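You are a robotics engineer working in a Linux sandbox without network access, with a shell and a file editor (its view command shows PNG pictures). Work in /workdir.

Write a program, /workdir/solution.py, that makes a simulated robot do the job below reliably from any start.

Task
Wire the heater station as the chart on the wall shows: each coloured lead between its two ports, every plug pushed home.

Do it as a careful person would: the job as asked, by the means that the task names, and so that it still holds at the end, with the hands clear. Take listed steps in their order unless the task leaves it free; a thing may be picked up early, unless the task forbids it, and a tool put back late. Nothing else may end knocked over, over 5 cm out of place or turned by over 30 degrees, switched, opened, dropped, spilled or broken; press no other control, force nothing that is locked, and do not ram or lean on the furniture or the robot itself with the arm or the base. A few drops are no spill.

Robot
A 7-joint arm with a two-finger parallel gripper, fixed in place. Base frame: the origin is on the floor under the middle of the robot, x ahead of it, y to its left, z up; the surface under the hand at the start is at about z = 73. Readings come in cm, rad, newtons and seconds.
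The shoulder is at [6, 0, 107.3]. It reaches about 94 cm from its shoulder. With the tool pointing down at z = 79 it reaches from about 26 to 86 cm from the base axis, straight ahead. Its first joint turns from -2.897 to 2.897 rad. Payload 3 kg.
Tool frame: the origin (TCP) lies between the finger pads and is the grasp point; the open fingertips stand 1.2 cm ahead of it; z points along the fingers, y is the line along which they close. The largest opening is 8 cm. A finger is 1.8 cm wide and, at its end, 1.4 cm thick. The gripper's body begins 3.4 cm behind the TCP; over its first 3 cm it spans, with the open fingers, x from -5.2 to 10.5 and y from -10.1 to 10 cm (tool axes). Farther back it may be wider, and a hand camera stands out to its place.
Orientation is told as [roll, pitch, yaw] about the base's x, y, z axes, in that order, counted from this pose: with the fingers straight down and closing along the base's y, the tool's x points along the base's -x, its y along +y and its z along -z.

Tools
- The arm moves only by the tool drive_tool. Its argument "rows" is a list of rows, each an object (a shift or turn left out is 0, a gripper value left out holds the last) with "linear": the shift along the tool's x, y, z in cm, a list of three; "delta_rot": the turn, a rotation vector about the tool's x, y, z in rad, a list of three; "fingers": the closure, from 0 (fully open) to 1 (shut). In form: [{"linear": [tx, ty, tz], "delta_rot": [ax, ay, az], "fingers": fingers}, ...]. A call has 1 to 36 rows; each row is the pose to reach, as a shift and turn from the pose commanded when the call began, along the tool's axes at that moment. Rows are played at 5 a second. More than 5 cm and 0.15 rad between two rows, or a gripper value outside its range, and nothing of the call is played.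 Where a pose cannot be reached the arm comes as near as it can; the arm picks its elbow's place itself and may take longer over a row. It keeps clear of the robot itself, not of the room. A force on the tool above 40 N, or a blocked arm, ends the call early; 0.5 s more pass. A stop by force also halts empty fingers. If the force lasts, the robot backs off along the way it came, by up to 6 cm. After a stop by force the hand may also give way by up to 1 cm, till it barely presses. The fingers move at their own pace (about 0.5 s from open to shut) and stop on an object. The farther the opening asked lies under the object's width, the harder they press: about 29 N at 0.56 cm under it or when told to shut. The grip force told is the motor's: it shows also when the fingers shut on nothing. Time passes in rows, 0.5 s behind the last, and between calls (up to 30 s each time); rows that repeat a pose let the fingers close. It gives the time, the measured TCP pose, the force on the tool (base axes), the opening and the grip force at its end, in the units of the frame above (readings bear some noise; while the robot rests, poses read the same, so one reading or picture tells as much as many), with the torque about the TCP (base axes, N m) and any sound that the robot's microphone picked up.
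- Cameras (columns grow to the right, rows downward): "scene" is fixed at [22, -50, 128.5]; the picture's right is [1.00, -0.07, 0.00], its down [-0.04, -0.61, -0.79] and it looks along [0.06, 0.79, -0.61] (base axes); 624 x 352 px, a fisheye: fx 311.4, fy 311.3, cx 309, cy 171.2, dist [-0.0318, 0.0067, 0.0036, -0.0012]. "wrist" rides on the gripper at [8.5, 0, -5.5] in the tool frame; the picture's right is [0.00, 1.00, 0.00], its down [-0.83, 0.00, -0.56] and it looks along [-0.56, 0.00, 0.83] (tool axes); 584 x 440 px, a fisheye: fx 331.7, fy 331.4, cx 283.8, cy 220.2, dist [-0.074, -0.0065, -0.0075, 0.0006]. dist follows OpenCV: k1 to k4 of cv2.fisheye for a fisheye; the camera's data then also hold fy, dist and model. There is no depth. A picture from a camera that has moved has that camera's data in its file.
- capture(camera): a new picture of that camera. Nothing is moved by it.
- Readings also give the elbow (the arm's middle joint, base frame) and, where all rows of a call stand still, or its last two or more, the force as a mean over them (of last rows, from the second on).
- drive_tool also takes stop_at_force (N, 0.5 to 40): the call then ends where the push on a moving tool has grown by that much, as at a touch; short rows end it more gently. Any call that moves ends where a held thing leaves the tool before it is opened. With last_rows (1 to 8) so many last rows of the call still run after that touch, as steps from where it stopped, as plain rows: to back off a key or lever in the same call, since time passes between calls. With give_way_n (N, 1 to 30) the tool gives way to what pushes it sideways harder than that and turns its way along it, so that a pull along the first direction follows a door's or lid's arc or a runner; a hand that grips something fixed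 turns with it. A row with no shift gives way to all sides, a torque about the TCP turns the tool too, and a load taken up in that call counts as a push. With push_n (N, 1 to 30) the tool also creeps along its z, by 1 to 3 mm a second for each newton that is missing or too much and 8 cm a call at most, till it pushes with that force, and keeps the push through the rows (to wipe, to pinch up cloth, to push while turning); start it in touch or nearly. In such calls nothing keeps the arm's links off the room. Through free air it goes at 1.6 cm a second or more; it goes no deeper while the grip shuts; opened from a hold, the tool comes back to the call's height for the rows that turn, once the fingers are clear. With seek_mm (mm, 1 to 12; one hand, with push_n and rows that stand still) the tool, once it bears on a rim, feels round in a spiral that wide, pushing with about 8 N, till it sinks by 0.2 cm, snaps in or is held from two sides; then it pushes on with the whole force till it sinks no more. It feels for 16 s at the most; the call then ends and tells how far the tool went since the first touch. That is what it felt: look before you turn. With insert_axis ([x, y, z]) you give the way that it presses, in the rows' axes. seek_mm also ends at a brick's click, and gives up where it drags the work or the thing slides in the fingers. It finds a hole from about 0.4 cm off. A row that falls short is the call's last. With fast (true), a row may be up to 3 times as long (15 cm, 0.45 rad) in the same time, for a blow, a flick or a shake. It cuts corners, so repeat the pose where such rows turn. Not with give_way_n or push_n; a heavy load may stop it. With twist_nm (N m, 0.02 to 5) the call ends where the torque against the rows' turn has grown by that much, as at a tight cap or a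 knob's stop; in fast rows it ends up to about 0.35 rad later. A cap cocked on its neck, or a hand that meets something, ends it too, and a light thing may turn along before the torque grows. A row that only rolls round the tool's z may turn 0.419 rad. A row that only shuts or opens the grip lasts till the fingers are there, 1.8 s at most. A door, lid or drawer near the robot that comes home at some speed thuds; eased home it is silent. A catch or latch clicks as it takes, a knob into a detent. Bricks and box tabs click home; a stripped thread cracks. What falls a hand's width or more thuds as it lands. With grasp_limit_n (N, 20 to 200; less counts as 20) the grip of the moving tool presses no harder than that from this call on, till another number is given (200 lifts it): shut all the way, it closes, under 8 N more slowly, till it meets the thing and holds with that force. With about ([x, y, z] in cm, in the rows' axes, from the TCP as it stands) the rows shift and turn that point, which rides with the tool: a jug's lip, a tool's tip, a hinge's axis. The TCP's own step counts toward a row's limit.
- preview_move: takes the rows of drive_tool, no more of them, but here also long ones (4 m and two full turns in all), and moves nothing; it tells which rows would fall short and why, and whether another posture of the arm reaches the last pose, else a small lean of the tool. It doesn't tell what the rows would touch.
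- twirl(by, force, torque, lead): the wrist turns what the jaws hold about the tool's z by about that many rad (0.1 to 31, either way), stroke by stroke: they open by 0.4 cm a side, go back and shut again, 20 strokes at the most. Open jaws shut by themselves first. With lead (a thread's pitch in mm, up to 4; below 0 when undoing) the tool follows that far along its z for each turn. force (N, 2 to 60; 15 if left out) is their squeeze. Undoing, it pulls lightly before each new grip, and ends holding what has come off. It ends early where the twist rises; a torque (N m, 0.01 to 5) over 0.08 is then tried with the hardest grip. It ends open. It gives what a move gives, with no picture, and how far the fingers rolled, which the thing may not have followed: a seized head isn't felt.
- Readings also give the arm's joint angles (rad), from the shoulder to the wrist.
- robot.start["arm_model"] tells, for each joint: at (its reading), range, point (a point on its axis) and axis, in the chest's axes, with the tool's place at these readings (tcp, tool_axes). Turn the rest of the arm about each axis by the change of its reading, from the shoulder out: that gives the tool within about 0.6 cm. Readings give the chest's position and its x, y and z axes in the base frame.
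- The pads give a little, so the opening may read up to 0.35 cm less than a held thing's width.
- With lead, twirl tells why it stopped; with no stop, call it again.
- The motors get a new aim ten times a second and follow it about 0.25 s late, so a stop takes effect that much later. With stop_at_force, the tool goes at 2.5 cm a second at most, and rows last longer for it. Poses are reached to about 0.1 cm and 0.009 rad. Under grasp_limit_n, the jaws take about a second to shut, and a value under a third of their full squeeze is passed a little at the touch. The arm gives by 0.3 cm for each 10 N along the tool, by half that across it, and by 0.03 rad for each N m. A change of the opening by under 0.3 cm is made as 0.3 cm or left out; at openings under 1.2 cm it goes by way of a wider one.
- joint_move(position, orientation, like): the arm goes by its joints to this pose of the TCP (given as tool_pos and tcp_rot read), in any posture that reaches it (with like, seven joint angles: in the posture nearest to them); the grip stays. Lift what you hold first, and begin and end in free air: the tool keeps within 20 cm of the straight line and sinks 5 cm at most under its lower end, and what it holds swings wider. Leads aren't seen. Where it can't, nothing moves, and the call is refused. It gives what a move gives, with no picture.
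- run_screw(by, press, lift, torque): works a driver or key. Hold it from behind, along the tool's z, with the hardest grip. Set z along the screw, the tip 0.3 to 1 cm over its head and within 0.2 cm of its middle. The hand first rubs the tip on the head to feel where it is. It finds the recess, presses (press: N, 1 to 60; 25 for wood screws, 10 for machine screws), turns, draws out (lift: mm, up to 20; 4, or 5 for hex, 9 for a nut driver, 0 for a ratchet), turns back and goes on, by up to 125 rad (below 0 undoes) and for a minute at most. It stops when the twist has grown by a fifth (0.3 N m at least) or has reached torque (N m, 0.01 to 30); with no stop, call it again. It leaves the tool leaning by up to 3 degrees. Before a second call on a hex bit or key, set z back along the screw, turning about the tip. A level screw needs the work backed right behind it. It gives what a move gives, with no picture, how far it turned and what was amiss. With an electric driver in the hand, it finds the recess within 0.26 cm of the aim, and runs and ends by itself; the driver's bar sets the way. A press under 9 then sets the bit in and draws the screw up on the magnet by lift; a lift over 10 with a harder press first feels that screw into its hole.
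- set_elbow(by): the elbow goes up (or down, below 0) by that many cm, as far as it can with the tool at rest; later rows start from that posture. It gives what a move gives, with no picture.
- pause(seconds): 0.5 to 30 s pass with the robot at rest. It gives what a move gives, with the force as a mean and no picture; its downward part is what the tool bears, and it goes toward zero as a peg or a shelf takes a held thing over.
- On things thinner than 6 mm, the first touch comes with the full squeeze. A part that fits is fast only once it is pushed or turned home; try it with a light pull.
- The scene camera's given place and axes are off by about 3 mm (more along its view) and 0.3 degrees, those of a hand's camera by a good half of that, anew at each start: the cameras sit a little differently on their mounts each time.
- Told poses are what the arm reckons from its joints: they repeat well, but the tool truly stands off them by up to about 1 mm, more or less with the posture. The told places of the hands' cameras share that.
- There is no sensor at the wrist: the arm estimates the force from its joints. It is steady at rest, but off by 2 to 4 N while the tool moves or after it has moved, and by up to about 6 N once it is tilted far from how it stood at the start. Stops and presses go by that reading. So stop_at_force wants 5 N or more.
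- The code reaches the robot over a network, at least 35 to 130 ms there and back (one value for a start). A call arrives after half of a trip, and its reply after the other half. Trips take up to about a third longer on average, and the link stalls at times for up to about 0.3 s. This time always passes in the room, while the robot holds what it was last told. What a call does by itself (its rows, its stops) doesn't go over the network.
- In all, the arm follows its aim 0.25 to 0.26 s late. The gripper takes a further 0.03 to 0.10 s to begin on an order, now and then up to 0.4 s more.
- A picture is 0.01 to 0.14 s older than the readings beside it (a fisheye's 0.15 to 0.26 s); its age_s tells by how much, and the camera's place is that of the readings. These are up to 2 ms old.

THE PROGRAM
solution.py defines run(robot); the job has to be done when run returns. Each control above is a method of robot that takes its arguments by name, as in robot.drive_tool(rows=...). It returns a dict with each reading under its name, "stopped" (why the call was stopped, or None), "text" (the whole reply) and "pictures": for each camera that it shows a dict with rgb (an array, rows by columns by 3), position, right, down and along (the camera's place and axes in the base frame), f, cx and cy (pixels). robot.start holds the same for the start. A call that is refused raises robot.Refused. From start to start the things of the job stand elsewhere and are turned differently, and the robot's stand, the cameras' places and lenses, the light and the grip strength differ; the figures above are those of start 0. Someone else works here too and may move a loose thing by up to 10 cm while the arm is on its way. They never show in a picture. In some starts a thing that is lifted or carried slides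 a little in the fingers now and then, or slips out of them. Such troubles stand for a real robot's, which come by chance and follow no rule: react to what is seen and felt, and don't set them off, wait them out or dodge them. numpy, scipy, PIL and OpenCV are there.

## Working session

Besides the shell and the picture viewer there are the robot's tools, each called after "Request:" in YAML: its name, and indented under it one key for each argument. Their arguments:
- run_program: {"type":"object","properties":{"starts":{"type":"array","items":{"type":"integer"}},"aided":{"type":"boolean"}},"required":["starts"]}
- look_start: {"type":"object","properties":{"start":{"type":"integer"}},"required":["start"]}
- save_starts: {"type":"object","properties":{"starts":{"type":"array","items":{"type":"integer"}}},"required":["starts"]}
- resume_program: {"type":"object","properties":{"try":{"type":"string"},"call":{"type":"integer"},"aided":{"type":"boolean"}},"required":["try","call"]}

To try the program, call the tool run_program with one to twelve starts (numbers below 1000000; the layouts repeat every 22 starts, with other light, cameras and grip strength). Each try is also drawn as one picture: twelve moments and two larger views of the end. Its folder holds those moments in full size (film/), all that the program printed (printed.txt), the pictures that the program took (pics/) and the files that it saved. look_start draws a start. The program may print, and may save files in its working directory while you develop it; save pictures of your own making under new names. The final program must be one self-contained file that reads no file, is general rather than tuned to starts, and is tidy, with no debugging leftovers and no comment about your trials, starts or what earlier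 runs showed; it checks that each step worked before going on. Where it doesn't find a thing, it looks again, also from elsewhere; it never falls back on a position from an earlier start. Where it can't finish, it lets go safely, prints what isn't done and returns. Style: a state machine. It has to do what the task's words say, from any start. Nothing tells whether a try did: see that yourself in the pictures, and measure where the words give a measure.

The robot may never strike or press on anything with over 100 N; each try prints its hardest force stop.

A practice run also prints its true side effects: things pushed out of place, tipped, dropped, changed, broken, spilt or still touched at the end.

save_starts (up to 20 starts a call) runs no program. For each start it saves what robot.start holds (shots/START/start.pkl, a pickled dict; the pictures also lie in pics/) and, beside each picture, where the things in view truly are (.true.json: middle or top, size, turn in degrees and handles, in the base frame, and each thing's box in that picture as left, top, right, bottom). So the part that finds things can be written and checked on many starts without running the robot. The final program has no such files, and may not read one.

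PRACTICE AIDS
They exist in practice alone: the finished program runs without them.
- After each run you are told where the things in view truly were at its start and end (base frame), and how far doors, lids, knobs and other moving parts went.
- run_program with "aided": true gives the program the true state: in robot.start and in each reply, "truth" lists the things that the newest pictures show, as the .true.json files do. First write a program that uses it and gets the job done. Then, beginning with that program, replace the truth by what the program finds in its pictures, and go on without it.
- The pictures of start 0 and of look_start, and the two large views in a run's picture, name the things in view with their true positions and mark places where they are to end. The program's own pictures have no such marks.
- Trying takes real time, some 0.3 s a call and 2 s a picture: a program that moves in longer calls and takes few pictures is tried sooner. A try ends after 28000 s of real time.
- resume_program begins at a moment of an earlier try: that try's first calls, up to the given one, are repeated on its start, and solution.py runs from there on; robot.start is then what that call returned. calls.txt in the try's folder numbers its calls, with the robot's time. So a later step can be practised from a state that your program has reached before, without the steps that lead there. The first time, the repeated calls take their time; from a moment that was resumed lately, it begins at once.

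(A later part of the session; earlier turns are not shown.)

```bash
cd /workdir/dev; ls; ls /workdir; python summ.py 022_start659
```

```text
a.png
b.png
brief.sh
build.sh
cam.py
dbg.py
e20.py
e21.py
e22.py
e23.py
e24.py
ed.py
fk.py
hd.py
lay.py
lib0.py
m2.py
m_scene0.png
m_scene1.png
m_scene2.png
m_scene3.png
m_wrist0.png
m_wrist1.png
m_wrist2.png
m_wrist3.png
mkres.py
mm.py
mont.py
p1_v011.bak
p1_v15.bak
p1_v16.bak
p1_vision.py
p2_job.py
p2_v011.bak
p2_v15.bak
p2_v16.bak
rp.py
sol.py
summ.py
t1.py
t10.py
t11.py
t12.py
t13.py
t14.py
t15.py
t16.py
t17.py
t18.py
t2.py
t3.py
t4.py
t5.py
t6.py
t7.py
t8.py
t9.py
tv1.py
tv2.py
tv3.py
dev
pics
runs
shots
solution.py
start0
== 022_start659
55 red plug 65,-17 h77 c0.4 >aside cov:gb
93 green plug-back 58,11 h58 c3.0 >aside
130 green plug 36,-12 h115 c0.0 >7 p20/20 F17*
185 green plug 67,-9 h72 c0.3 >6 p21/22 F22*
236 blue cord-back 63,15 h142 c12.6 >aside
272 blue plug 38,-29 h112 c0.0 >8 p19/20 F16*
328 blue cord-back 55,-48 h39 c0.0 >aside
364 blue plug 57,-7 h143 c2.3 >5 p20/20 F15*
424 yellow plug 46,-32 h92 c0.0 >2 p20/20 F19*
480 yellow cord-back 54,11 h7 c-3.8 >aside
521 yellow plug 56,18 h162 c0.0 >1 p18/20 F15*
577 red plug 49,33 h82 c0.0 >3 p21/22 F16*
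643 red plug 51,19 h108 c0.0 >0 p20/20 F15*
703 white plug 55,-17 h-80 c0.0 >9 p20/32 F17*
759 white plug 40,-9 h123 c0.0 >4 p18/20 F19* STOP@838 F34 NOSNAP F31 NOSNAP F30 NOSNAP !911 All leads are wired as the chart shows. END 1540s
```

```bash
cd /workdir/dev; cat p2_job.py | head -520
```

```text
# ---------------------------------------------------------------- the arm

class Stopped(Exception):
    """A move did not reach its end."""


def bearing(points):
    return np.arctan2(points[..., 1], points[..., 0])


def swivel(points, headings):
    """How far the wrist is turned from the middle of its range at these headings."""
    return wrap(headings - bearing(points) - SWIVEL_MIDDLE)


@dataclass
class Pose:
    """The TCP's place, the way the hand faces, how far the fingers lean that way, and its roll."""
    place: np.ndarray
    heading: float
    tilt: float = TILT
    roll: float = 0.0

    @property
    def axes(self):
        return Rotation.from_euler("ZXY", [self.heading, self.roll, -self.tilt]).as_matrix() @ DOWNWARD

    @property
    def values(self):
        """The pose as numbers, with the heading unwrapped to the wrist's range."""
        heading = bearing(self.place) + SWIVEL_MIDDLE + swivel(self.place, self.heading)
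        return np.r_[self.place, heading, self.tilt, self.roll]

    @property
    def stretch(self):
        """The distance from the shoulder to the wrist."""
        along, span = self.axes[:, 2], self.place - SHOULDER
        return np.hypot(span @ along - WRIST_BACK, np.linalg.norm(np.cross(span, along)) - WRIST_ASIDE)

    @property
    def cramp(self):
        """How awkward the pose is for the wrist, 0 to 1: the fingers lean outward close to the robot."""
        return ramp(distance(self.place, 0), 54, 44) * ramp(np.cos(self.heading - bearing(self.place)), 0.4, 0.85)

    def moved(self, shift):
        return replace(self, place=self.place + shift)

    def at_height(self, height):
        return self.moved((TABLE + height - self.place[2]) * UP)

    def in_reach(self):
        return (abs(swivel(self.place, self.heading)) < SWIVEL_RANGE
                and distance(self.place, 0) > 31 and self.stretch < MAX_STRETCH)

    def drawn_in(self):
        """The pose, brought so far towards the robot that the arm reaches it with ease."""
        pose = self
        while pose.stretch > EASY_STRETCH and distance(pose.place, 0) > 40:
            pose = pose.moved(-direction(bearing(pose.place)))
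        return pose


class Arm:
    """Moves to poses in the base frame and keeps the latest reading."""

    def __init__(self, robot):
        self.robot, self.reading = robot, robot.start
        self.closed = self.clicked = False

    @property
    def place(self):
        return np.array(self.reading["tool_pos"], float)

    @property
    def axes(self):
        return Rotation.from_euler("xyz", self.reading["tcp_rot"]).as_matrix() @ DOWNWARD

    @property
    def pose(self):
        heading, roll, lean = Rotation.from_matrix(self.axes @ DOWNWARD).as_euler("ZXY")
        return Pose(self.place, heading, -lean, roll)

    @property
    def width(self):
        return self.reading["grip_width"]

    @property
    def holding(self):
        return self.closed and self.width > EMPTY_WIDTH

    @property
    def flipping(self):
        """Whether the wrist is about to turn over, or has; straight moves would then run it into its stops."""
        *_, roll, bend, _ = self.reading["joint angles"]
        return abs(roll) > 1.6 or (bend < 0 and abs(roll) > 0.5)

    @property
    def overturned(self):
        """Whether the shoulder has turned over; the told poses are then off by some millimetres."""
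        return abs(self.reading["joint angles"][2]) > 1.3

    def path(self, poses, step, turn):
        """The way through these poses in short even steps."""
        path, last = [], self.pose.values
        for pose in poses:
            change = pose.values - last
            count = int(max(np.linalg.norm(change[:3]) / step, np.linalg.norm(change[3:]) / turn)) + 1
            path += [last + change * (k + 1) / count for k in range(count)]
            last = path[-1]
        return [Pose(values[:3], *values[3:]) for values in path]

    def rows(self, path):
        """The path in the tool's axes; the rotation vectors run on past half a turn."""
        back, last, rows = self.axes.T, np.array([0.0, 0.0, 0.0, 1.0]), []
        for pose in path:
            turn = Rotation.from_matrix(back @ pose.axes).as_quat()
            last = turn * np.copysign(1, turn @ last)
            size = np.linalg.norm(last[:3]) + 1e-12
            rows.append({"linear": (back @ (pose.place - self.place)).tolist(),
                         "delta_rot": (last[:3] * 2 * np.arctan2(size, last[3]) / size).tolist()})
        return rows

    def drive(self, rows, **options):
        self.reading = self.robot.drive_tool(rows=rows, **options)
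        self.clicked |= any(word in str(self.reading.get("heard")) for word in ("snap", "click"))
        return not self.reading["stopped"]

    def can_follow(self, *poses):
        rows = self.rows(self.path(poses, 25.0, 0.6))
        return "would fall short" not in self.robot.preview_move(rows=rows[:MAX_ROWS])["text"]

    def move(self, *poses, step=4.0, turn=0.12, **options):
        path = self.path(poses, step, turn)
        while path:
            part = list(takewhile(lambda pose: abs(pose.heading - path[0].heading) < 2.6, path[:MAX_ROWS]))
            path = path[len(part):]
            if not self.drive(self.rows(part), **options):
                raise Stopped(self.reading["stopped"])
        if np.linalg.norm(self.place - poses[-1].place) > 2.0:
            raise Stopped("the arm fell short of its aim")

    def nudge(self, shift):
        """Shift the tool a little, and return the force on it once it rests."""
        shift = self.axes.T @ shift
        self.drive([{"linear": (part * shift).tolist()} for part in (0.5, 1, 1, 1)])
        return np.array(self.reading.get("mean force", self.reading["force"]), float)

    def open(self, opening):
        self.closed = False
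        self.drive([{"fingers": 1 - opening / FULL_OPENING}] * 3)

    def close(self):
        self.closed = True
        self.drive([{"fingers": 1.0}] * 4)

    def raise_elbow(self, always=False):
        """Bring a sagging elbow back up, before it drifts to where joints run out."""
        _, lean, roll, *_ = self.reading["joint angles"]
        if always or (lean > 0.2 and abs(roll) > 0.2):
            with suppress(self.robot.Refused):
                self.robot.set_elbow(by=20.0)
                self.reading = self.robot.pause(seconds=0.5)

    def swing_to(self, pose):
        """Go to a pose by the joints, into the arm's usual posture; needs free air."""
        like = EASY_POSTURE.copy()
        like[0], like[6] = bearing(pose.place), bearing(pose.place) - pose.values[3]
        turn = Rotation.from_matrix(pose.axes @ DOWNWARD).as_euler("xyz")
        with suppress(self.robot.Refused):
            self.reading = self.robot.joint_move(position=pose.place.tolist(), orientation=turn.tolist(),
                                                 like=like.tolist())

    def unwind(self):
        """Bring the arm back into its upright plane if it has drifted from it."""
        if (np.abs(self.reading["joint angles"])[[2, 4]] > [0.4, 1.3]).any():
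            self.swing_to(self.pose)
        if self.overturned:
            self.raise_elbow(always=True)
            self.swing_to(self.pose)

    def glide(self, *poses):
        """Come down gently from high up; an overturned shoulder is turned back on the way."""
        for stage in self.path(poses[:1], 6.0, 1.0):
            if self.overturned and stage.place[2] > TABLE + 22:
                self.move(stage, step=1.6)
                self.unwind()
        self.move(*poses, step=1.6, turn=0.08)


# ---------------------------------------------------------------- choosing holds and places

def usual_grip(pitch):
    """Where the barrel's middle lies in the tool frame after a good grasp."""
    return GRIP_SETBACK * barrel_axis(pitch) + 0.8 * barrel_axis(pitch + np.pi / 2)


@dataclass
class Station:
    """The ports from left to right, the colour wanted in each, and those that are filled."""
    face: Face
    ports: list
    colours: tuple = ()
    filled: set = field(default_factory=set)

    @property
    def half(self):
        return self.face.side(self.ports[0])

    def ports_of(self, colour):
        return [index for index, wanted in enumerate(self.colours) if wanted == colour]

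    def is_due(self, colour, loose):
        """Whether this lead's turn has come: inner leads go first, the supply lead last."""
        left, right = self.ports_of(colour)
        return not any(colour == SUPPLY_COLOUR or left < min(self.ports_of(other)) < max(self.ports_of(other)) < right
                       and other != SUPPLY_COLOUR for other in loose if other != colour)

    def open_ports(self, colour):
        return [index for index in self.ports_of(colour) if index not in self.filled]

    def anchor(self, colour):
        """The port that this lead is tied to, if any."""
        return next((self.ports[index] for index in self.ports_of(colour) if index in self.filled), None)

    def drop(self, colour):
        """How far this lead hangs down from the hand, judged by the span it is cut for."""
        return distance(*(self.ports[index] for index in self.ports_of(colour))) + SPARE_LENGTH

    def plug_in_pose(self, index, gap, centre, pitch):
        """The pose that puts a held barrel on a port's axis, so far off the face.

        For a far port the hand rolls round that axis, towards the robot.
        """
        port, normal = self.ports[index], self.face.normal
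        for roll in np.copysign(np.linspace(0, MAX_ROLL, 9), port[1]):
            pose = Pose(port - BARREL / 2 * normal, self.face.heading, pitch, roll)
            pose = pose.moved(-pose.axes @ centre)
            if pose.stretch < EASY_STRETCH:
                break
        return pose.moved(-gap * normal)

    def tilt_for(self, index):
        """How far the fingers have to lean on a plug to reach this port with it."""
        stretch = self.plug_in_pose(index, 0, usual_grip(TILT), TILT).stretch
        return TILT if stretch < EASY_STRETCH else MAX_TILT

    def room(self, pose):
        """The hand's least distance from the units, the seated plugs and the bench's ends."""
        points = pose.place + HAND @ pose.axes.T
        sides, depths = self.face.side(points), self.face.depth(points)
        for index in self.filled:
            depths = depths - (BARREL + 2 * RELIEF) * (np.abs(sides - self.face.side(self.ports[index])) < 2.5)
        return min(depths.min(), self.half + BENCH_MARGIN - np.abs(sides).max())

    def handy(self, points, depth):
        """Whether plugs could be picked up at these points, so far from the face at least."""
        depths = self.face.depth(points)
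        return ((depths > depth) & (depths < WORK_DEPTH) & (distance(points, 0) > 37)
                & (np.abs(self.face.side(points)) < self.half + BENCH_MARGIN - 11))


@dataclass
class Hold:
    """A way to take a lead: by a plug, or by the cord so far from a plug."""
    colour: str
    pose: Pose
    plug: Plug = None
    forward: bool = True
    away: float = 0.0
    opening: float = GRIP_OPENING
    cost: float = 0.0

    @property
    def ready(self):
        """Whether the plug would point ahead, so that it can be plugged in."""
        return self.plug is not None and self.forward

    def resembles(self, other, within=2.0):
        return (distance(self.pose.place, other.pose.place) < within
                and abs(wrap(self.pose.heading - other.pose.heading)) < 0.6)


def plug_pose(plug, forward, tilt):
    """The pose that takes this plug; the fingers follow its slope part of the way."""
    height = max(plug.centre[2] - TABLE - RADIUS[plug.colour] - 0.15, 0) + PLUG_GRIP_HEIGHT
    place = plug.centre - GRIP_SETBACK * plug.axis * forward
    tilt = min(tilt + np.clip(0.5 * plug.pitch, -0.08, 0.08) * forward, MAX_TILT)
    return Pose(place, plug.heading + np.pi * (not forward), tilt).at_height(height)


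class Bench:
    """The loose leads as a plan shows them; margin is the room that the fingers are to have."""

    def __init__(self, plan, station, margin):
        self.plan, self.station, self.margin = plan, station, margin
        self.plugs = {}
        for colour in COLOURS:
            seated = [station.ports[index] for index in station.ports_of(colour) if index in station.filled]
            found = [plug for plug in plan.plugs(colour) if all(distance(plug.centre, port) > 5 for port in seated)]
            self.plugs[colour] = found[:2 - len(seated)]
            for plug in self.plugs[colour] if colour != "white" else ():
                plan.erase("white", plug.pin)
        self.spots = {colour: plan.spots(colour) for colour in COLOURS}

    def crowds(self, colour, wired):
        """Whether this lead lies where the loop of another one would bury it."""
        station, face = self.station, self.station.face
        left, right = (face.side(station.ports[index]) for index in station.ports_of(wired))

        def count(points, depth):
            sides = face.side(points)
            return ((face.depth(points) < depth) & (sides < left + 8) & (sides > right - 8)).sum()

        centres = np.reshape([plug.centre for plug in self.plugs[colour]], (-1, 3))
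        return count(centres, LOOP_DEPTH + 5) > 0 or count(self.spots[colour], LOOP_DEPTH - 3) > 60

    def covers(self, upper, lower):
        """Whether one lead lies across another in several places."""
        if min(len(self.spots[upper]), len(self.spots[lower])) == 0 or upper == lower:
            return False
        crossings = self.plan.crossings(upper, lower)
        return crossings > 1 and crossings > self.plan.crossings(lower, upper)

    def touches(self, colour, other):
        """Whether this lead comes close to the other one."""
        spots = self.spots[colour]
        return colour != other and len(spots) > 0 and self.plan.at(self.plan.clearance([other]), spots).min() < 2.5

    def hems_in(self, colour, other):
        """Whether this lead lies close to a plug of the other one."""
        return colour != other and any((distance(self.spots[colour], plug.centre) < 3).any()
                                       for plug in self.plugs[other])

    def finger_room(self, hold):
        """The fingers' least distance from all that they are not meant to close on."""
        pose, plug = hold.pose, hold.plug
        frame = np.array([direction(pose.heading), direction(pose.heading + np.pi / 2)])
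        bodies = [other.body for plugs in self.plugs.values() for other in plugs if other is not plug]
        foreign = np.concatenate([self.spots[c] for c in COLOURS if c != hold.colour] + bodies)
        if plug is not None:
            foreign = foreign[distance(foreign[:, None], plug.pin).min(1) > 0.6]
        ahead, across = np.abs((foreign - pose.place) @ frame.T - [0.4, 0]).T
        room = np.maximum(ahead - 0.9, across - hold.opening / 2 - FINGER).min(initial=3.0)
        ahead, across = np.abs((self.spots[hold.colour] - pose.place) @ frame.T - [0.4, 0]).T
        beside = np.abs(across - (hold.opening + FINGER) / 2) - FINGER / 2
        outside = across > (RADIUS[hold.colour] + 0.7 if plug else hold.opening / 2 - 0.1)
        return min(room, np.maximum(ahead - 0.9, beside)[outside].min(initial=3.0))

    def rated(self, hold):
        """The hold with its best opening and its cost, or None if the hand has no room for it."""
        room = self.station.room(hold.pose)
        if (room < 1.2 or not hold.pose.in_reach()) and hold.pose.tilt < MAX_TILT:
            return self.rated(replace(hold, pose=replace(hold.pose, tilt=MAX_TILT), cost=hold.cost + 1))
        turn = abs(swivel(hold.pose.place, hold.pose.heading))
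        if room < 0.5 + min(self.margin, 0) / 3 or turn > SWIVEL_RANGE - 0.2 * self.margin or not hold.pose.in_reach():
            return None
        cost = hold.cost + 2 * ramp(room, 3, 0) + 3 * ramp(turn, 2.1, SWIVEL_RANGE) + 3 * hold.pose.cramp
        narrow = 2 * (RADIUS[hold.colour] if hold.plug else CORD_RADIUS + 0.05) + NARROW_PLAY
        options = []
        for opening, extra in ((GRIP_OPENING, 0.0), (narrow, 0.9)):
            fingers = self.finger_room(replace(hold, opening=opening))
            if fingers >= self.margin:
                options.append(replace(hold, opening=opening, cost=cost + extra + 6 * ramp(fingers, 1.2, -1.2)))
        return min(options, key=lambda option: option.cost, default=None)

    def plug_holds(self, colour):
        tilt = self.station.tilt_for(self.station.open_ports(colour)[-1])
        holds = [self.rated(Hold(colour, plug_pose(plug, forward, tilt), plug, forward, cost=3.0 * (not forward)))
                 for plug in self.plugs[colour] for forward in (True, False)]
        return sorted(filter(None, holds), key=lambda hold: hold.cost)

    def cord_holds(self, colour):
        """Holds on the cord; those near a plug come first, as they unfold the lead."""
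        holds, anchor = [], self.station.anchor(colour)
        for point, along in zip(*self.plan.cord(colour)):
            plug = min(self.plugs[colour], key=lambda p: distance(p.centre, point), default=None)
            if plug is not None:
                away, onward = distance(plug.centre, point), plug.centre - point
            elif anchor is not None:
                away, onward = max(self.station.drop(colour) - 4 - distance(anchor, point), 0), point - anchor
            else:
                away, onward = 12.0, np.zeros(3)
            if anchor is not None and self.station.face.depth(point) < 10 and away >= 12:
                continue
            for skew, flip in product(np.linspace(-0.66, 0.66, 7), (0.0, np.pi)):
                ahead = direction(along + skew + flip)
                pose = Pose(point + CORD_SETBACK * ahead, along + skew + flip).at_height(CORD_GRIP_HEIGHT)
                cost = 10 + (0.25 if anchor is None else 0.6) * abs(away - 6) + 3 * abs(skew)
                holds.append(self.rated(Hold(colour, pose, None, onward @ ahead >= 0, away, cost=cost)))
        return sorted(filter(None, holds), key=lambda hold: hold.cost)

    def crowding(self, colour, points, reach):
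        """How much other leads, and above all their plugs, are in the way at each point."""
        others = [other for other in COLOURS if other != colour]
        crowding = ramp(self.plan.at(self.plan.clearance(others), points), reach, 0) ** 2
        return crowding + sum(ramp(distance(points, plug.centre), reach, 2) for c in others for plug in self.plugs[c])

    def lane(self, colour):
        """The right end and the left end of a free strip to lay this lead on."""
        station, length = self.station, self.station.drop(colour)
        side, depth, heading = (v.ravel() for v in np.meshgrid(
            np.arange(-50, 50, 2.5), np.arange(FRONT_DEPTH, WORK_DEPTH, 1.5), np.radians(np.arange(60, 121, 6))))
        steps = np.linspace(-0.5, 0.5, 25)[:, None] * length
        lanes = station.face.at(side, depth, 0)[:, None] + steps * direction(heading + station.face.heading)[:, None]
        crowding = self.crowding(colour, lanes, 7.0)
        middle = station.face.side(np.mean([station.ports[index] for index in station.ports_of(colour)], axis=0))
        cost = (crowding.mean(1) + 0.5 * crowding[:, [0, 1, 2, -3, -2, -1]].mean(1)
                + 5 * (~station.handy(lanes, FRONT_DEPTH)).mean(1) + 0.002 * np.abs(side - middle)
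                + 0.15 * ramp(station.face.depth(lanes), EASY_DEPTH, WORK_DEPTH).mean(1))
        return lanes[np.argmin(cost)][[0, -1]]

    def landing(self, colour, port, reach, short=0.0):
        """A spot so far from a port for the loose plug, and its heading from the port.

        The bench is to be free round it, where the plug may come to lie so much short of it.
        """
        headings = self.station.face.heading + np.radians(np.arange(110, 221, 3))
        steps = np.r_[np.linspace(0.5, 0.8, 5) * reach, reach - short + np.linspace(-4, 4, 5)]
        lines = np.r_[port[:2], TABLE] + steps[:, None] * direction(headings)[:, None]
        turns = np.abs(swivel(lines[:, -3], headings))
        crowding = self.crowding(colour, lines, 6.0 + short)
        cost = (0.3 * crowding.mean(1) + crowding[:, -5:].mean(1) + ramp(turns, 1.7, 2.9)
                + 5 * (~self.station.handy(lines[:, -4:], min(FRONT_DEPTH, 0.55 * reach))).mean(1)
                + 0.6 * ramp(self.station.face.depth(lines[:, -3]), EASY_DEPTH, WORK_DEPTH)
                + 0.1 * np.abs(headings - np.radians(150)))
        best = headings[np.argmin(cost)]
        return np.r_[port[:2], TABLE] + reach * direction(best), best


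# ---------------------------------------------------------------- the job

class State(Enum):
    CALIBRATE = auto()
    FIND_PORTS = auto()
    READ_CHART = auto()
    SURVEY = auto()
    GRASP = auto()
    LAY_ASIDE = auto()
    CARRY = auto()
    AIM = auto()
    PUSH = auto()
    RELEASE = auto()
    CHECK_PORT = auto()
    INSPECT = auto()
    RECOVER = auto()
    FINISH = auto()
    DONE = auto()


class Job:
    """The state machine; each state is the method of its name and returns the next state."""

    def __init__(self, robot):
        self.robot, self.arm = robot, Arm(robot)
        self.shift, self.balance = np.zeros(3), np.ones(3)
        self.station = self.bench = self.hold = None
        self.port = None            # index of the port that is being filled
        self.grip = None            # the held barrel's middle in the tool frame, and its pitch
        self.tries = Counter()
        self.tail = None            # where the rest of the held lead lies
        self.failed = []            # holds that did not work
        self.idle = 0               # surveys in a row that found nothing to pick up

    def run(self):
        state = State.CALIBRATE
        while state is not State.DONE:
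            try:
                state = getattr(self, state.name.lower())()
            except (Stopped, self.robot.Refused) as trouble:
                print(f"{state.name} was cut short: {trouble}")
                state = State.RECOVER if self.again("trouble", MAX_TROUBLES) else State.FINISH

    def again(self, what, limit):
        """Count one more try at something, and tell whether it is within the limit."""
        self.tries[what] += 1
        return self.tries[what] <= limit

    def look(self, *poses):
        if poses:
            self.arm.move(*poses, *poses[-1:] * 3)
            self.arm.raise_elbow()
        picture = self.robot.capture(camera="wrist")["pictures"]["wrist"]
        return View(picture, self.shift, self.balance, self.arm.width)

    def before(self, side, depth, height, tilt=TILT):
        """The pose that faces the units from this place."""
        face = self.station.face
        return Pose(face.at(side, depth, height), face.heading, tilt)

    def rise(self):
        """Lift the hand well off the bench, and turn a flipping wrist back in free air."""
        arm = self.arm
        with suppress(Stopped):
            arm.move(arm.pose.at_height(max(arm.place[2] - TABLE, CLEAR_HEIGHT)), step=3.0)
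        if arm.flipping and self.station is not None:
            face = self.station.face
            free = replace(arm.pose, place=face.at(face.side(arm.place), np.clip(face.depth(arm.place), 22, 32),
                                                   max(arm.place[2] - TABLE, 22)))
            if face.depth(arm.place) < 18:
                with suppress(Stopped):
                    arm.move(free, stop_at_force=GUARD)
            arm.swing_to(replace(free, tilt=0.0, roll=0.0))

    def calibrate(self):
        """Find the hand camera's true place and its colour cast."""
        self.arm.open(FULL_OPENING)
        views = [self.look(Pose(np.array([54.0, y, TABLE + 31]), 0.0, SURVEY_TILT)) for y in (-15, 0, 15)]
        self.shift = np.median([camera_shift(view) for view in views], axis=0)
        x, y = np.meshgrid(np.arange(40.0, 62), np.arange(-25.0, 25))
        colours, free = views[1].warp(np.stack([x, y, np.full_like(x, TABLE)], -1))
        grey = np.median(colours[free], axis=0)
        self.balance = grey / grey.mean()
        return State.FIND_PORTS

    def find_ports(self):
        """Find the line of the units from above, then their ports from close by."""
        if not self.again("ports", 4):
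            return State.FINISH
```

```bash
cd /workdir/dev; sed -n 520,1100p p2_job.py
```

```text
            return State.FINISH
        offset = LOOK_OFFSETS[self.tries["ports"] - 1]
        found = find_foot_line([self.look(Pose(np.array([54.0 - offset, y + offset, TABLE + 31]), 0.0, SURVEY_TILT))
                                for y in (28, 0, -28)])
        if found is None:
            return State.FIND_PORTS
        face, half = found
        poses = [Pose(face.at(side + offset, 8 + abs(offset) / 2, 13), face.heading)
                 for side in np.linspace(-max(half, 36), max(half, 36), 9)]
        face, ports = locate_ports([self.look(pose) for pose in poses], face)
        self.arm.move(Pose(face.at(half, 22, 30), face.heading))
        if len(ports) != PORT_COUNT:
            return State.FIND_PORTS
        self.station = Station(face, ports)
        return State.READ_CHART

    def read_chart(self):
        """Read the chart until two views agree."""
        readings = Counter()
        for offset, tilt in product(LOOK_OFFSETS, (0.65, 0.8)):
            view = self.look(self.before(offset, 13 + abs(offset) / 2, 34, tilt))
            colours = read_chart(view, self.station.face)
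            readings[colours] += 1
            if colours and readings[colours] == 2:
                self.station.colours = colours
                print("The chart shows, from left to right:", ", ".join(colours))
                return State.SURVEY
        return State.FINISH

    def look_over_bench(self):
        """A plan of the whole bench; after fruitless surveys from elsewhere, and less choosy."""
        station, face, arm = self.station, self.station.face, self.arm
        offset = LOOK_OFFSETS[self.idle % len(LOOK_OFFSETS)]
        self.rise()
        arm.raise_elbow()
        sides = np.linspace(-1.1, 1.1, 4) * station.half * np.copysign(1, -face.side(arm.place)) + 2 * offset
        poses = [self.before(side, 28 + offset, 32, SURVEY_TILT) for side in sides]
        arm.move(poses[0])
        arm.open(FULL_OPENING)
        views = [self.look(), self.look(poses[1])]
        arm.unwind()
        views += [self.look(pose) for pose in poses[2:]]
        reach = station.half + BENCH_MARGIN
        corners = face.at([-reach, reach, -reach, reach], [0, 0, WORK_DEPTH + 10, WORK_DEPTH + 10], 0)
        margin = 0.25 - 0.4 * max(self.idle - 1, 0)
        return Bench(Plan(views, corners.min(0), corners.max(0), 0.1, face), station, margin)

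    def approach(self, pose):
        """The way from above the bench to a pose that overlooks this one."""
        face, above = self.station.face, pose.moved(HOVER * UP)
        side = np.clip(face.side(pose.place), -self.station.half - 5, self.station.half + 5)
        return Pose(face.at(side, max(face.depth(pose.place), 18), 27), pose.heading), above

    def best_hold(self, holds):
        """The cheapest of these holds that has not failed too often and that the arm can get to."""
        def failures(hold):
            return sum(hold.resembles(old) for old in self.failed)

        previews = 0
        for hold in sorted(holds, key=lambda hold: hold.cost + 2 * failures(hold)):
            if failures(hold) < 2 + self.idle // 3 and previews < 12:
                previews += 1
                if self.arm.can_follow(*self.approach(hold.pose), hold.pose):
                    return hold
                self.failed += [hold] * 2
        return None

    def choose(self, loose):
        """The next hold, and whether it is for plugging in rather than for laying aside."""
        bench, station = self.bench, self.station
        tied = [c for c in loose if station.anchor(c) is not None]
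        due = tied or [c for c in loose if station.is_due(c, loose)]
        covering = {c: [other for other in loose if other not in tied and bench.covers(other, c)] for c in loose}
        blocking = {c: [other for other in loose if other != c and self.tries[other, "aside"] < 2 and not tied
                        and (other in covering[c] or bench.crowds(other, c))] for c in due}

        def to_wire(colours):
            return self.best_hold([hold for c in colours for hold in bench.plug_holds(c) if hold.ready])

        def to_move(colours):
            colours = {c for c in colours if self.tries[c, "aside"] < 12}
            colours |= {c for lower in colours for c in covering[lower] if self.tries[c, "aside"] < 3}
            holds = []
            for colour in sorted(colours):
                options = bench.plug_holds(colour) + bench.cord_holds(colour)
                wirable = colour in due and any(hold.ready for hold in options)
                extra = (12 * len(covering[colour]) + 4 * self.tries[colour, "aside"] + 20 * wirable
                         - 14 * (colour in tied))
                holds += [replace(hold, cost=hold.cost + extra) for hold in options]
            return self.best_hold(holds)

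        seen = [c for c in due if bench.plugs[c] or self.idle]
        steps = ((to_wire, [c for c in due if not blocking[c]]),
                 (to_move, sum(blocking.values(), [])),
                 (to_wire, due),
                 (to_move, seen + [c for c in loose if any(bench.hems_in(c, other) for other in tied)]),
                 (to_move, [c for c in loose if self.idle and any(bench.touches(c, other) for other in due)]),
                 (to_wire, [c for c in loose if self.idle > 4 and c != SUPPLY_COLOUR]))
        for find, colours in steps:
            hold = find(colours)
            if hold is not None:
                return hold, find is to_wire
        return None, False

    def survey(self):
        """Look over the bench and choose what to pick up, and for what."""
        loose = [colour for colour in COLOURS if self.station.open_ports(colour)]
        if not loose or self.idle >= MAX_IDLE_SURVEYS or not self.again("surveys", MAX_SURVEYS):
            return State.INSPECT
        self.port, self.bench = None, self.look_over_bench()
        self.hold, wiring = self.choose(loose)
        if self.hold is None:
            self.idle += 1
            return State.SURVEY
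        if wiring:
            self.port = self.station.open_ports(self.hold.colour)[-1]
        self.tail = np.median(np.vstack([self.bench.spots[self.hold.colour], self.hold.pose.place]), axis=0)
        return State.GRASP

    def look_closer(self):
        """A view from above the chosen hold, and the best hold that it shows there, if any."""
        hold = self.hold
        high, above = self.approach(hold.pose)
        self.arm.move(high)
        self.arm.unwind()
        view = self.look(above)
        plan = Plan([view], hold.pose.place - 11, hold.pose.place + 11, 0.06, self.station.face,
                    RADIUS[hold.colour] if hold.plug else CORD_RADIUS)
        near = Bench(plan, self.station, self.bench.margin - 0.35)
        holds, within = (near.plug_holds, 2.0) if hold.plug else (near.cord_holds, 4.0)
        return view, next((new for new in holds(hold.colour) if hold.resembles(new, within)), None)

    def measure_plug(self, hold, upper):
        """The hold, corrected by the plug's outline from above and from right over it."""
        close = hold.pose.moved(3.5 * UP)
        self.arm.move(close, stop_at_force=GUARD)
        for views in ([upper, self.look(close)], [upper]):
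            plug, share = fit_lying_plug(views, hold.plug)
            shift = plug.centre - hold.plug.centre
            if share > LYING_SHARE and distance(shift, 0) < 1.0 and shift[2] > -0.2:
                return replace(hold, pose=plug_pose(plug, hold.forward, hold.pose.tilt), plug=plug)
        return hold

    def measure_cord(self, hold, upper):
        """The hold, raised to where a second view shows the cord if it arches off the bench."""
        pose = hold.pose
        aside = max((self.arm.pose.moved(shift * direction(pose.heading + np.pi / 2)) for shift in (4, -4)),
                    key=lambda other: (other.in_reach(), self.station.room(other)))
        seeming = pose.moved(-CORD_SETBACK * direction(pose.heading)).at_height(CORD_RADIUS).place
        shift = true_cord_point(upper, self.look(aside), hold.colour, seeming) - seeming
        if shift[2] > 0.6:
            pose = pose.moved(shift - min(shift[2], 0.9) * UP)
        self.arm.move(pose.moved(3.5 * UP), stop_at_force=GUARD)
        return replace(hold, pose=pose, forward=self.hold.forward, away=self.hold.away)

    def sink_to(self, pose):
        """Go down to a pose at the bench, the last bit by feel; tell how far above it the hand stays."""
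        arm = self.arm
        arm.move(pose.moved(1.6 * UP), step=0.5, stop_at_force=GUARD)
        rest = arm.nudge(np.zeros(3))
        for height in (1.2, 0.8, 0.5, 0.2, 0.0):
            push = (arm.nudge(pose.place + height * UP - arm.place) - rest)[2]
            if push > 6:
                arm.nudge(0.02 * push * UP)
                break
        return arm.place[2] - pose.place[2]

    def grasp(self):
        """Close on the chosen plug or cord, and check the width."""
        arm = self.arm
        self.failed.append(self.hold)
        view, hold = self.look_closer()
        if hold is None:
            print(f"The {self.hold.colour} lead is not as it was seen from above.")
            return State.SURVEY
        arm.open(hold.opening)
        self.hold = hold = (self.measure_plug if hold.plug else self.measure_cord)(hold, view)
        if self.sink_to(hold.pose) > 0.45:
            print(f"Something is in the way of the fingers at the {hold.colour} lead.")
            return State.SURVEY
        arm.close()
        if not (self.has_plug() if hold.plug else EMPTY_WIDTH < arm.width < 0.9):
            print(f"The fingers missed the {hold.colour} lead.")
            arm.open(hold.opening)
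            return State.SURVEY
        self.failed.pop()
        self.idle = 0
        if self.port is None:
            return State.LAY_ASIDE
        self.grip = arm.axes.T @ (hold.plug.centre - arm.place) * [1, 0, 1], hold.pose.tilt - hold.plug.pitch
        return State.CARRY

    def has_plug(self):
        return -0.35 < self.arm.width - 2 * RADIUS[self.hold.colour] < 0.1

    def hoist(self, goal):
        """Lift the held lead until it hangs free, and bring it over a goal."""
        arm, start = self.arm, self.arm.pose
        middle = (start.place + self.tail) / 2
        middle = middle * np.clip(distance(middle, 0), 42, 62) / distance(middle, 0)
        heading = bearing(middle) + SWIVEL_MIDDLE + 0.7 * swivel(start.place, start.heading)
        clear = start.moved(6 * UP - 2 * self.station.face.normal)
        full = min(self.station.drop(self.hold.colour) + 3, MAX_LIFT)
        ways = [[pose.at_height(full - less).drawn_in() for pose in (Pose(middle, heading), goal)]
                for less in (0, 5, 10)]
        top, there = next((way for way in ways if arm.can_follow(clear, *way)), ways[1])
        arm.move(clear, top, stop_at_force=GUARD)
        arm.move(there, step=1.6, turn=0.08)
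        arm.unwind()

    def lift_tied(self, anchor):
        """Lift the loose end of a tied lead off the bench, giving it slack."""
        start = self.arm.pose
        slack = (anchor - start.place) * ramp(distance(anchor, start.place), 18, 30) * 0.1
        return start.moved(6 * UP + slack * [1, 1, 0] - self.station.face.normal)

    def lay_aside(self):
        """Lay the held lead out straight where it can be picked up by its plugs."""
        arm, hold = self.arm, self.hold
        anchor, turn = self.station.anchor(hold.colour), np.pi * (not hold.forward)
        self.port = None
        self.tries[hold.colour, "aside"] += 1
        if anchor is None:
            start, end = self.bench.lane(hold.colour)[::1 if hold.forward else -1]
            way = bearing(end - start)
            self.hoist(Pose(start + HANG_OFFSET * direction(way), way + turn))
            down = Pose(end, way + turn)
            arm.glide(down.at_height(6))
        else:
            reach, beyond = max(self.station.drop(hold.colour) - 7 - 1.2 * hold.away, 16), min(hold.away, 8)
            spot, way = self.bench.landing(hold.colour, anchor, reach + beyond)
            down = Pose(spot - beyond * direction(way), way + turn)
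            near = down.moved(-6 * direction(way)).at_height(12)
            arm.move(self.lift_tied(anchor), near, down.at_height(6), stop_at_force=GUARD)
        self.put_down(down)
        arm.move(arm.pose.moved(3 * UP), step=1.0)
        arm.open(FULL_OPENING)
        return State.SURVEY

    def put_down(self, pose):
        with suppress(Stopped):
            self.arm.move(pose.at_height(PLUG_GRIP_HEIGHT + 0.7), step=0.4, stop_at_force=GUARD)
        self.arm.open(GRIP_OPENING)

    def carry(self):
        """Bring the held plug before its port; a loose other end is laid on a free spot."""
        arm, station, face = self.arm, self.station, self.station.face
        colour, port = self.hold.colour, self.station.ports[self.port]
        anchor = station.anchor(colour)

        def passing(heading):
            turn = abs(Pose(port, heading).values[3] - face.heading)
            return Pose(face.at(face.side(port), 9 + 4.2 * turn, 10 + turn), heading)

        if anchor is None:
            spot, way = self.bench.landing(colour, port, station.drop(colour) - 4, short=5.0)
            self.hoist(Pose(spot - HANG_OFFSET * direction(way), way + np.pi))
            self.tail = (spot + port) / 2
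            arm.glide(passing(way + np.pi), passing(face.heading))
        else:
            heading = bearing(port) + SWIVEL_MIDDLE + np.clip(
                arm.pose.values[3] - bearing(port) - SWIVEL_MIDDLE, -2.3, 2.3)
            arm.move(self.lift_tied(anchor), passing(heading), passing(face.heading), stop_at_force=GUARD)
        arm.raise_elbow()
        self.tries["aims"] = 0
        return State.AIM

    def plug_in_pose(self, gap):
        return self.station.plug_in_pose(self.port, gap, *self.grip)

    def gap(self):
        """How far the held barrel is off the face."""
        return self.station.face.depth(self.arm.place + self.arm.axes @ self.grip[0]) - BARREL / 2

    def aim(self):
        """Measure how the plug sits in the fingers, and line it up with the port."""
        arm, colour = self.arm, self.hold.colour
        if not self.has_plug() or not self.again("aims", 3):
            return State.RECOVER
        self.grip = self.grip[0], np.clip(self.grip[1], *PITCH_RANGE)
        arm.move(self.plug_in_pose(PIN[colour] + 1.5 + 0.7 * self.tries["aims"]), stop_at_force=GUARD)
        centre, pitch, share = fit_held_plug(self.look(), colour, *self.grip)
        if share < HELD_SHARE:
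            return State.AIM
        if abs(pitch - self.grip[1]) < 0.04:
            turned, pitch = pitch, (pitch + self.grip[1]) / 2
            centre = centre + BARREL / 2 * (barrel_axis(pitch) - barrel_axis(turned))
        ahead, lower = centre @ barrel_axis(pitch), centre @ barrel_axis(pitch + np.pi / 2)
        self.grip = centre * [1, 0, 1], np.clip(pitch, *PITCH_RANGE)
        firm = -0.05 < ahead < 1.6 and lower < 1.45
        if not (firm and abs(self.grip[1] - pitch) < 0.03 and self.plug_in_pose(0).in_reach()):
            print(f"The {colour} plug sits badly in the fingers.")
            return State.RECOVER
        arm.move(self.plug_in_pose(PIN[colour] + 1.0), step=0.5)
        arm.move(self.plug_in_pose(PIN[colour] + 0.5))
        return State.PUSH

    def push(self):
        """Push the plug in step by step until it snaps home; feel for the hole if it meets the rim."""
        arm, normal, pin = self.arm, self.station.face.normal, PIN[self.hold.colour]
        rest, push, sought = arm.nudge(np.zeros(3)), 0.0, False
        arm.clicked = False
        while push < (SEAT_FORCE if arm.clicked else PUSH_FORCE) and self.gap() > -0.7 and self.has_plug():
            if push > RIM_FORCE and self.gap() > pin - 0.35:
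                if sought:
                    break
                sought = True
                arm.drive([{"linear": [0, 0, 0]}] * 3, push_n=15, seek_mm=5, insert_axis=(arm.axes.T @ normal).tolist())
            force = rest - arm.nudge(np.clip((PUSH_FORCE + 2 - push) / 80, 0.08, 0.3) * normal)
            push = force @ normal
            if arm.reading["stopped"] or np.linalg.norm(force - push * normal) > SIDE_FORCE:
                break
        if arm.clicked or self.gap() < 0.3 or not self.has_plug():
            arm.nudge(-0.012 * max(push, 0) * normal)
            return State.RELEASE
        print(f"The {self.hold.colour} plug did not enter its port.")
        arm.move(arm.pose.moved((self.gap() - pin - 2) * normal), step=0.5)
        return State.AIM

    def release(self):
        """Let go of the plug and rise clear of it."""
        arm = self.arm
        arm.open(GRIP_OPENING)
        arm.move(arm.pose.moved(5 * UP - 0.7 * self.station.face.normal), step=1.0)
        return State.CHECK_PORT

    def seated_gap(self, index):
        """How far the plug in this port stands off the face, or None if none is seen there."""
        station, gaps = self.station, []
        port, colour = station.ports[index], station.colours[index]
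        for side, depth in ((0, 3.5), (1.5, 6), (-1.5, 5)):
            view = self.look(self.before(station.face.side(port) + side, depth, 13))
            gap, share = fit_seated_plug(view, colour, port, station.face)
            if share > SEATED_SHARE:
                gaps.append(gap)
                if np.median(gaps) < 0.7 * HOME_GAP:
                    break
        return np.median(gaps) if gaps else None

    def check_port(self):
        """See that the plug is home; if it stands proud, take it again for another push."""
        arm, station = self.arm, self.station
        colour = station.colours[self.port]
        gap = None if arm.clicked and arm.overturned else self.seated_gap(self.port)
        if gap is None and not arm.clicked:
            print(f"No {colour} plug is in port {self.port + 1}.")
            station.filled.discard(self.port)
            return State.SURVEY
        station.filled.add(self.port)
        pushed = arm.clicked or self.tries["push", self.port] > 0
        if gap is None or (gap < HOME_GAP and pushed) or not self.again(("push", self.port), 3):
            return State.SURVEY
        arm.open(GRIP_OPENING)
        tilt = station.tilt_for(self.port)
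        self.grip = usual_grip(tilt), tilt
        self.hold = Hold(colour, self.plug_in_pose(gap))
        arm.move(self.hold.pose.moved(5 * UP))
        arm.move(self.hold.pose, step=0.4, stop_at_force=GUARD)
        arm.close()
        return State.PUSH

    def inspect(self):
        """Look at every plug once more, since later work may have pulled at it."""
        for index in sorted(self.station.filled):
            gap = self.seated_gap(index)
            if (gap is None or gap > HOME_GAP) and self.again(("inspect", index), 2):
                self.port, self.arm.clicked = index, False
                return State.CHECK_PORT
            if gap is None or gap > HOME_GAP:
                self.station.filled.discard(index)
        return State.FINISH

    def recover(self):
        """After any trouble: set down what is held, get clear, and look afresh."""
        arm = self.arm
        if arm.holding and self.port is not None and self.station.face.depth(arm.place) < 3 + PIN[self.hold.colour] - 1:
            return State.RELEASE
        if arm.holding and arm.flipping:
            self.rise()
        if arm.holding and self.port is not None:
            return State.LAY_ASIDE
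        self.let_go()
        if self.station is None:
            return State.FIND_PORTS
        return State.SURVEY if self.station.colours else State.READ_CHART

    def let_go(self):
        """Set down whatever is held and rise from the bench."""
        arm = self.arm
        if arm.holding:
            self.put_down(arm.pose)
        arm.open(max(arm.width, GRIP_OPENING))
        self.rise()

    def finish(self):
        """Bring the hand clear and say what is not done."""
        with suppress(Stopped, self.robot.Refused):
            self.let_go()
            self.arm.move(Pose(np.array(self.robot.start["tool_pos"]), 0.0, 0.0))
        if self.station is None:
            print("Not done: the ports were not found, so nothing is wired.")
        elif not self.station.colours:
            print("Not done: the chart could not be read, so nothing is wired.")
        else:
            missing = [f"the {colour} plug is not home in port {index + 1} from the left"
                       for index, colour in enumerate(self.station.colours) if index not in self.station.filled]
            print("Not done: " + "; ".join(missing) + "." if missing else "All leads are wired as the chart shows.")
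        return State.DONE


def run(robot):
    Job(robot).run()
```

```bash
cd /workdir; ls runs | tail -15; ls runs/022_start659; grep -n "" runs/022_start659/dbg.txt | tail -90
```

```text
019_start290
020_start164
021_start164
022_start440
022_start463
022_start486
022_start519
022_start542
022_start566
022_start589
022_start612
022_start636
022_start659
022_start670
022_start697
calls.txt
dbg.txt
film
film.png
log.pkl
pics
printed.txt
solution.py
244:[706 1237s]     set_elbow stopped: None heard: None [54.86, -16.83, 86.55] [1.0, 1.4, 0.7] 7.99 [-0.045, 0.246, -0.255, 2.398, -0.862, 0.443, 1.881]
245:[707 1238s]     pause stopped: None heard: None [54.86, -16.83, 86.54] [1.0, 1.5, 0.8] 7.99 [-0.045, 0.246, -0.255, 2.398, -0.862, 0.443, 1.881]
246:[712 1246s]     set_elbow stopped: None heard: None [54.78, -17.17, 78.01] [-0.6, -0.1, -0.8] 2.82 [0.112, 0.513, -0.435, 2.332, -0.904, 0.251, 2.046]
247:[713 1247s]     pause stopped: None heard: None [54.78, -17.17, 78.01] [-0.8, 0.0, -0.7] 2.82 [0.112, 0.513, -0.435, 2.332, -0.904, 0.251, 2.046]
248:[714 1247s]    fit_lying_plug white [ 54.8  -17.39  74.16] h -79 p -21.3 share 0.41 from [ 54.9  -17.83  73.7 ] -82
249:[721 1257s]    sink_to 0.00 [ 54.65 -16.79  74.89] j [0.169, 0.616, -0.482, 2.34, -0.616, 0.112, 1.77]
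250:[722 1259s] GRASP -> CARRY w 1.22 fz 0 -1 -1 -1 -0 -1 cpu 0.8
251:[722 1259s]    landing [43.7  -1.03] 128
252:[727 1296s] CARRY -> AIM  cpu 0.1
253:[729 1299s]    fit_held_plug white centre [-0.23  0.    1.4 ] exp [-0.31  0.    0.9 ] pitch 20.5 exp 32.0 share 1.00
254:[731 1301s] AIM -> PUSH  cpu 0.1
255:[738 1310s]     drive_tool stopped: None heard: snap [77.53, -46.92, 78.25] [-8.7, 3.6, 0.8] 1.26 [-0.532, 1.319, -0.112, 0.805, 0.258, 0.642, -0.75]
256:[740 1313s] PUSH -> RELEASE 1.51:0* 1.18:1 0.99:1 0.67:5 0.52:7 0.35:13 0.04:10* -0.11:17* -0.10:8* lat [6.75 3.61] cpu 0.0
257:[742 1317s] RELEASE -> CHECK_PORT  cpu 0.0
258:[744 1318s]    fit_seated_plug white gap 0.08 share 0.88
259:[746 1320s]    fit_seated_plug white gap 0.07 share 0.88
260:[748 1322s]    fit_seated_plug white gap 0.13 share 0.88
261:[748 1322s] CHECK_PORT -> SURVEY  cpu 0.6
262:[758 1334s]    look_over_bench white:(40 -8 h123 s1.6)
263:[759 1334s] SURVEY -> GRASP white plug fwd=True [40.16 -9.04 74.58] h 123 cost 0.0 o 2.8 port 4 cpu 1.0
264:[761 1342s]     joint_move stopped: None heard: None [40.2, -9.1, 100.19] [-0.7, 0.8, 1.8] 7.99 [-0.485, -0.335, 0.122, 2.58, 0.262, 1.196, -2.665]
265:[767 1351s]    fit_lying_plug white [39.9  -8.29 73.67] h 123 p -0.5 share 0.72 from [39.71 -8.23 73.7 ] 123
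266:[774 1361s]    sink_to 0.07 [40.29 -8.91 74.65] j [-0.456, 0.377, 0.15, 2.623, 0.393, 0.442, -2.836]
267:[775 1362s] GRASP -> CARRY w 1.22 fz 0 1 1 1 1 1 cpu 0.5
268:[777 1378s]     set_elbow stopped: None heard: None [70.73, -8.52, 83.08] [-0.4, 0.8, -0.1] 1.22 [0.14, 0.604, -0.223, 2.018, 0.665, 0.222, -0.658]
269:[778 1379s]     pause stopped: None heard: None [70.73, -8.52, 83.07] [-0.5, 1.0, 0.0] 1.22 [0.14, 0.604, -0.223, 2.018, 0.665, 0.222, -0.658]
270:[778 1379s] CARRY -> AIM  cpu 0.0
271:[780 1382s]    fit_held_plug white centre [-0.51  0.    1.23] exp [-0.35 -0.    1.19] pitch 18.5 exp 20.3 share 1.00
272:[782 1384s] AIM -> PUSH  cpu 0.1
273:[790 1395s]     drive_tool stopped: None heard: snap [77.51, -8.57, 78.16] [-11.3, 1.6, 2.1] 1.22 [0.147, 0.869, -0.262, 1.684, 0.644, 0.33, -0.572]
274:[792 1398s] PUSH -> RELEASE 1.43:0* 1.22:2 0.86:1 0.65:4 0.52:9 0.34:14 0.01:11 -0.16:13* -0.18:19* -0.18:11* lat [3.01 3.38] cpu 0.0
275:[794 1402s] RELEASE -> CHECK_PORT  cpu 0.0
276:[796 1404s]     set_elbow stopped: None heard: None [76.17, -8.59, 86.07] [1.3, 0.1, 0.8] 2.86 [0.052, 0.646, -0.169, 1.833, 0.38, 0.342, -0.401]
277:[797 1405s]     pause stopped: None heard: None [76.18, -8.59, 86.07] [1.4, 0.3, 0.8] 2.86 [0.052, 0.646, -0.169, 1.833, 0.382, 0.344, -0.405]
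278:[798 1405s]    fit_seated_plug white gap 0.03 share 0.86
279:[798 1405s] CHECK_PORT -> SURVEY  cpu 0.2
280:[798 1405s] SURVEY -> INSPECT  cpu 0.0
281:[800 1409s]     set_elbow stopped: None heard: None [76.14, 18.88, 85.98] [0.4, 1.2, 0.1] 2.86 [0.4, 0.691, -0.143, 1.752, -0.038, 0.37, 0.335]
282:[801 1410s]     pause stopped: None heard: None [76.13, 18.92, 85.97] [0.6, 1.2, 0.0] 2.86 [0.398, 0.691, -0.141, 1.752, -0.037, 0.37, 0.333]
283:[802 1410s]    fit_seated_plug red gap -0.00 share 0.88
284:[804 1412s]    fit_seated_plug yellow gap -0.02 share 0.88
285:[806 1414s]    fit_seated_plug yellow gap -0.03 share 0.88
286:[808 1416s]    fit_seated_plug red gap -0.01 share 0.81
287:[810 1418s]    fit_seated_plug white gap 0.02 share 0.88
288:[812 1419s]    fit_seated_plug blue gap -0.04 share 0.86
289:[814 1421s]    fit_seated_plug green gap 0.02 share 0.86
290:[816 1423s]    fit_seated_plug green gap -0.04 share 0.86
291:[818 1425s]    fit_seated_plug blue gap 0.00 share 0.89
292:[820 1427s]    fit_seated_plug white gap 0.16 share 0.88
293:[822 1429s]    fit_seated_plug white gap 0.05 share 0.88
294:[824 1430s]    fit_seated_plug white gap 0.12 share 0.89
295:[824 1430s] INSPECT -> CHECK_PORT  cpu 2.0
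296:[826 1432s]    fit_seated_plug white gap 0.07 share 0.88
297:[828 1434s]    fit_seated_plug white gap 0.06 share 0.89
298:[832 1441s] CHECK_PORT -> PUSH  cpu 0.4
299:[838 1449s]     drive_tool stopped: stopped in row 4: the force on the tool passed its limit at 40 N (the readings are from after the stop); the commanded pose is now the measured one heard: None [77.53, -46.99, 77.92] [-4.1, 4.4, 2.2] 1.29 [-0.644, 1.292, 0.099, 0.894, 0.091, 0.52, -0.752]
300:[839 1450s] PUSH -> RELEASE 0.05:0 0.05:9 0.04:20 0.04:26 0.04:29 0.04:34 0.05:-10 lat [13.31  6.19] cpu 0.0
301:[841 1454s] RELEASE -> CHECK_PORT  cpu 0.0
302:[843 1455s]    fit_seated_plug white gap 0.10 share 0.88
303:[845 1457s]    fit_seated_plug white gap 0.15 share 0.89
304:[847 1459s]    fit_seated_plug white gap 0.19 share 0.89
305:[851 1466s] CHECK_PORT -> PUSH  cpu 0.6
306:[858 1476s] PUSH -> RELEASE 0.18:0 0.17:10 0.15:18 0.14:25 0.14:25 0.13:31 0.14:18 lat [11.74  7.27] cpu 0.0
307:[860 1479s] RELEASE -> CHECK_PORT  cpu 0.0
308:[862 1481s]    fit_seated_plug white gap 0.11 share 0.88
309:[864 1483s]    fit_seated_plug white gap 0.08 share 0.89
310:[866 1484s]    fit_seated_plug white gap 0.11 share 0.89
311:[870 1492s] CHECK_PORT -> PUSH  cpu 0.6
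312:[876 1500s] PUSH -> RELEASE 0.08:0 0.07:11 0.06:21 0.05:24 0.05:30 0.05:16 lat [10.7   5.04] cpu 0.0
313:[878 1503s] RELEASE -> CHECK_PORT  cpu 0.0
314:[880 1505s]    fit_seated_plug white gap 0.08 share 0.88
315:[882 1506s]    fit_seated_plug white gap 0.10 share 0.88
316:[884 1508s]    fit_seated_plug white gap 0.11 share 0.89
317:[884 1508s] CHECK_PORT -> SURVEY  cpu 0.6
318:[884 1508s] SURVEY -> INSPECT  cpu 0.0
319:[886 1513s]    fit_seated_plug red gap -0.01 share 0.89
320:[888 1515s]    fit_seated_plug yellow gap 0.00 share 0.88
321:[890 1517s]    fit_seated_plug yellow gap -0.04 share 0.88
322:[892 1518s]    fit_seated_plug red gap -0.01 share 0.84
323:[894 1520s]    fit_seated_plug white gap 0.03 share 0.88
324:[896 1522s]    fit_seated_plug blue gap -0.01 share 0.86
325:[898 1524s]    fit_seated_plug green gap 0.06 share 0.84
326:[900 1526s]    fit_seated_plug green gap -0.01 share 0.86
327:[902 1528s]    fit_seated_plug blue gap -0.06 share 0.88
328:[904 1530s]    fit_seated_plug white gap 0.10 share 0.88
329:[906 1531s]    fit_seated_plug white gap 0.10 share 0.88
330:[908 1533s]    fit_seated_plug white gap 0.15 share 0.89
331:[908 1533s] INSPECT -> FINISH  cpu 2.0
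332:[911 1540s] PRINT All leads are wired as the chart shows.
333:[911 1540s] FINISH -> DONE  cpu 0.0
```

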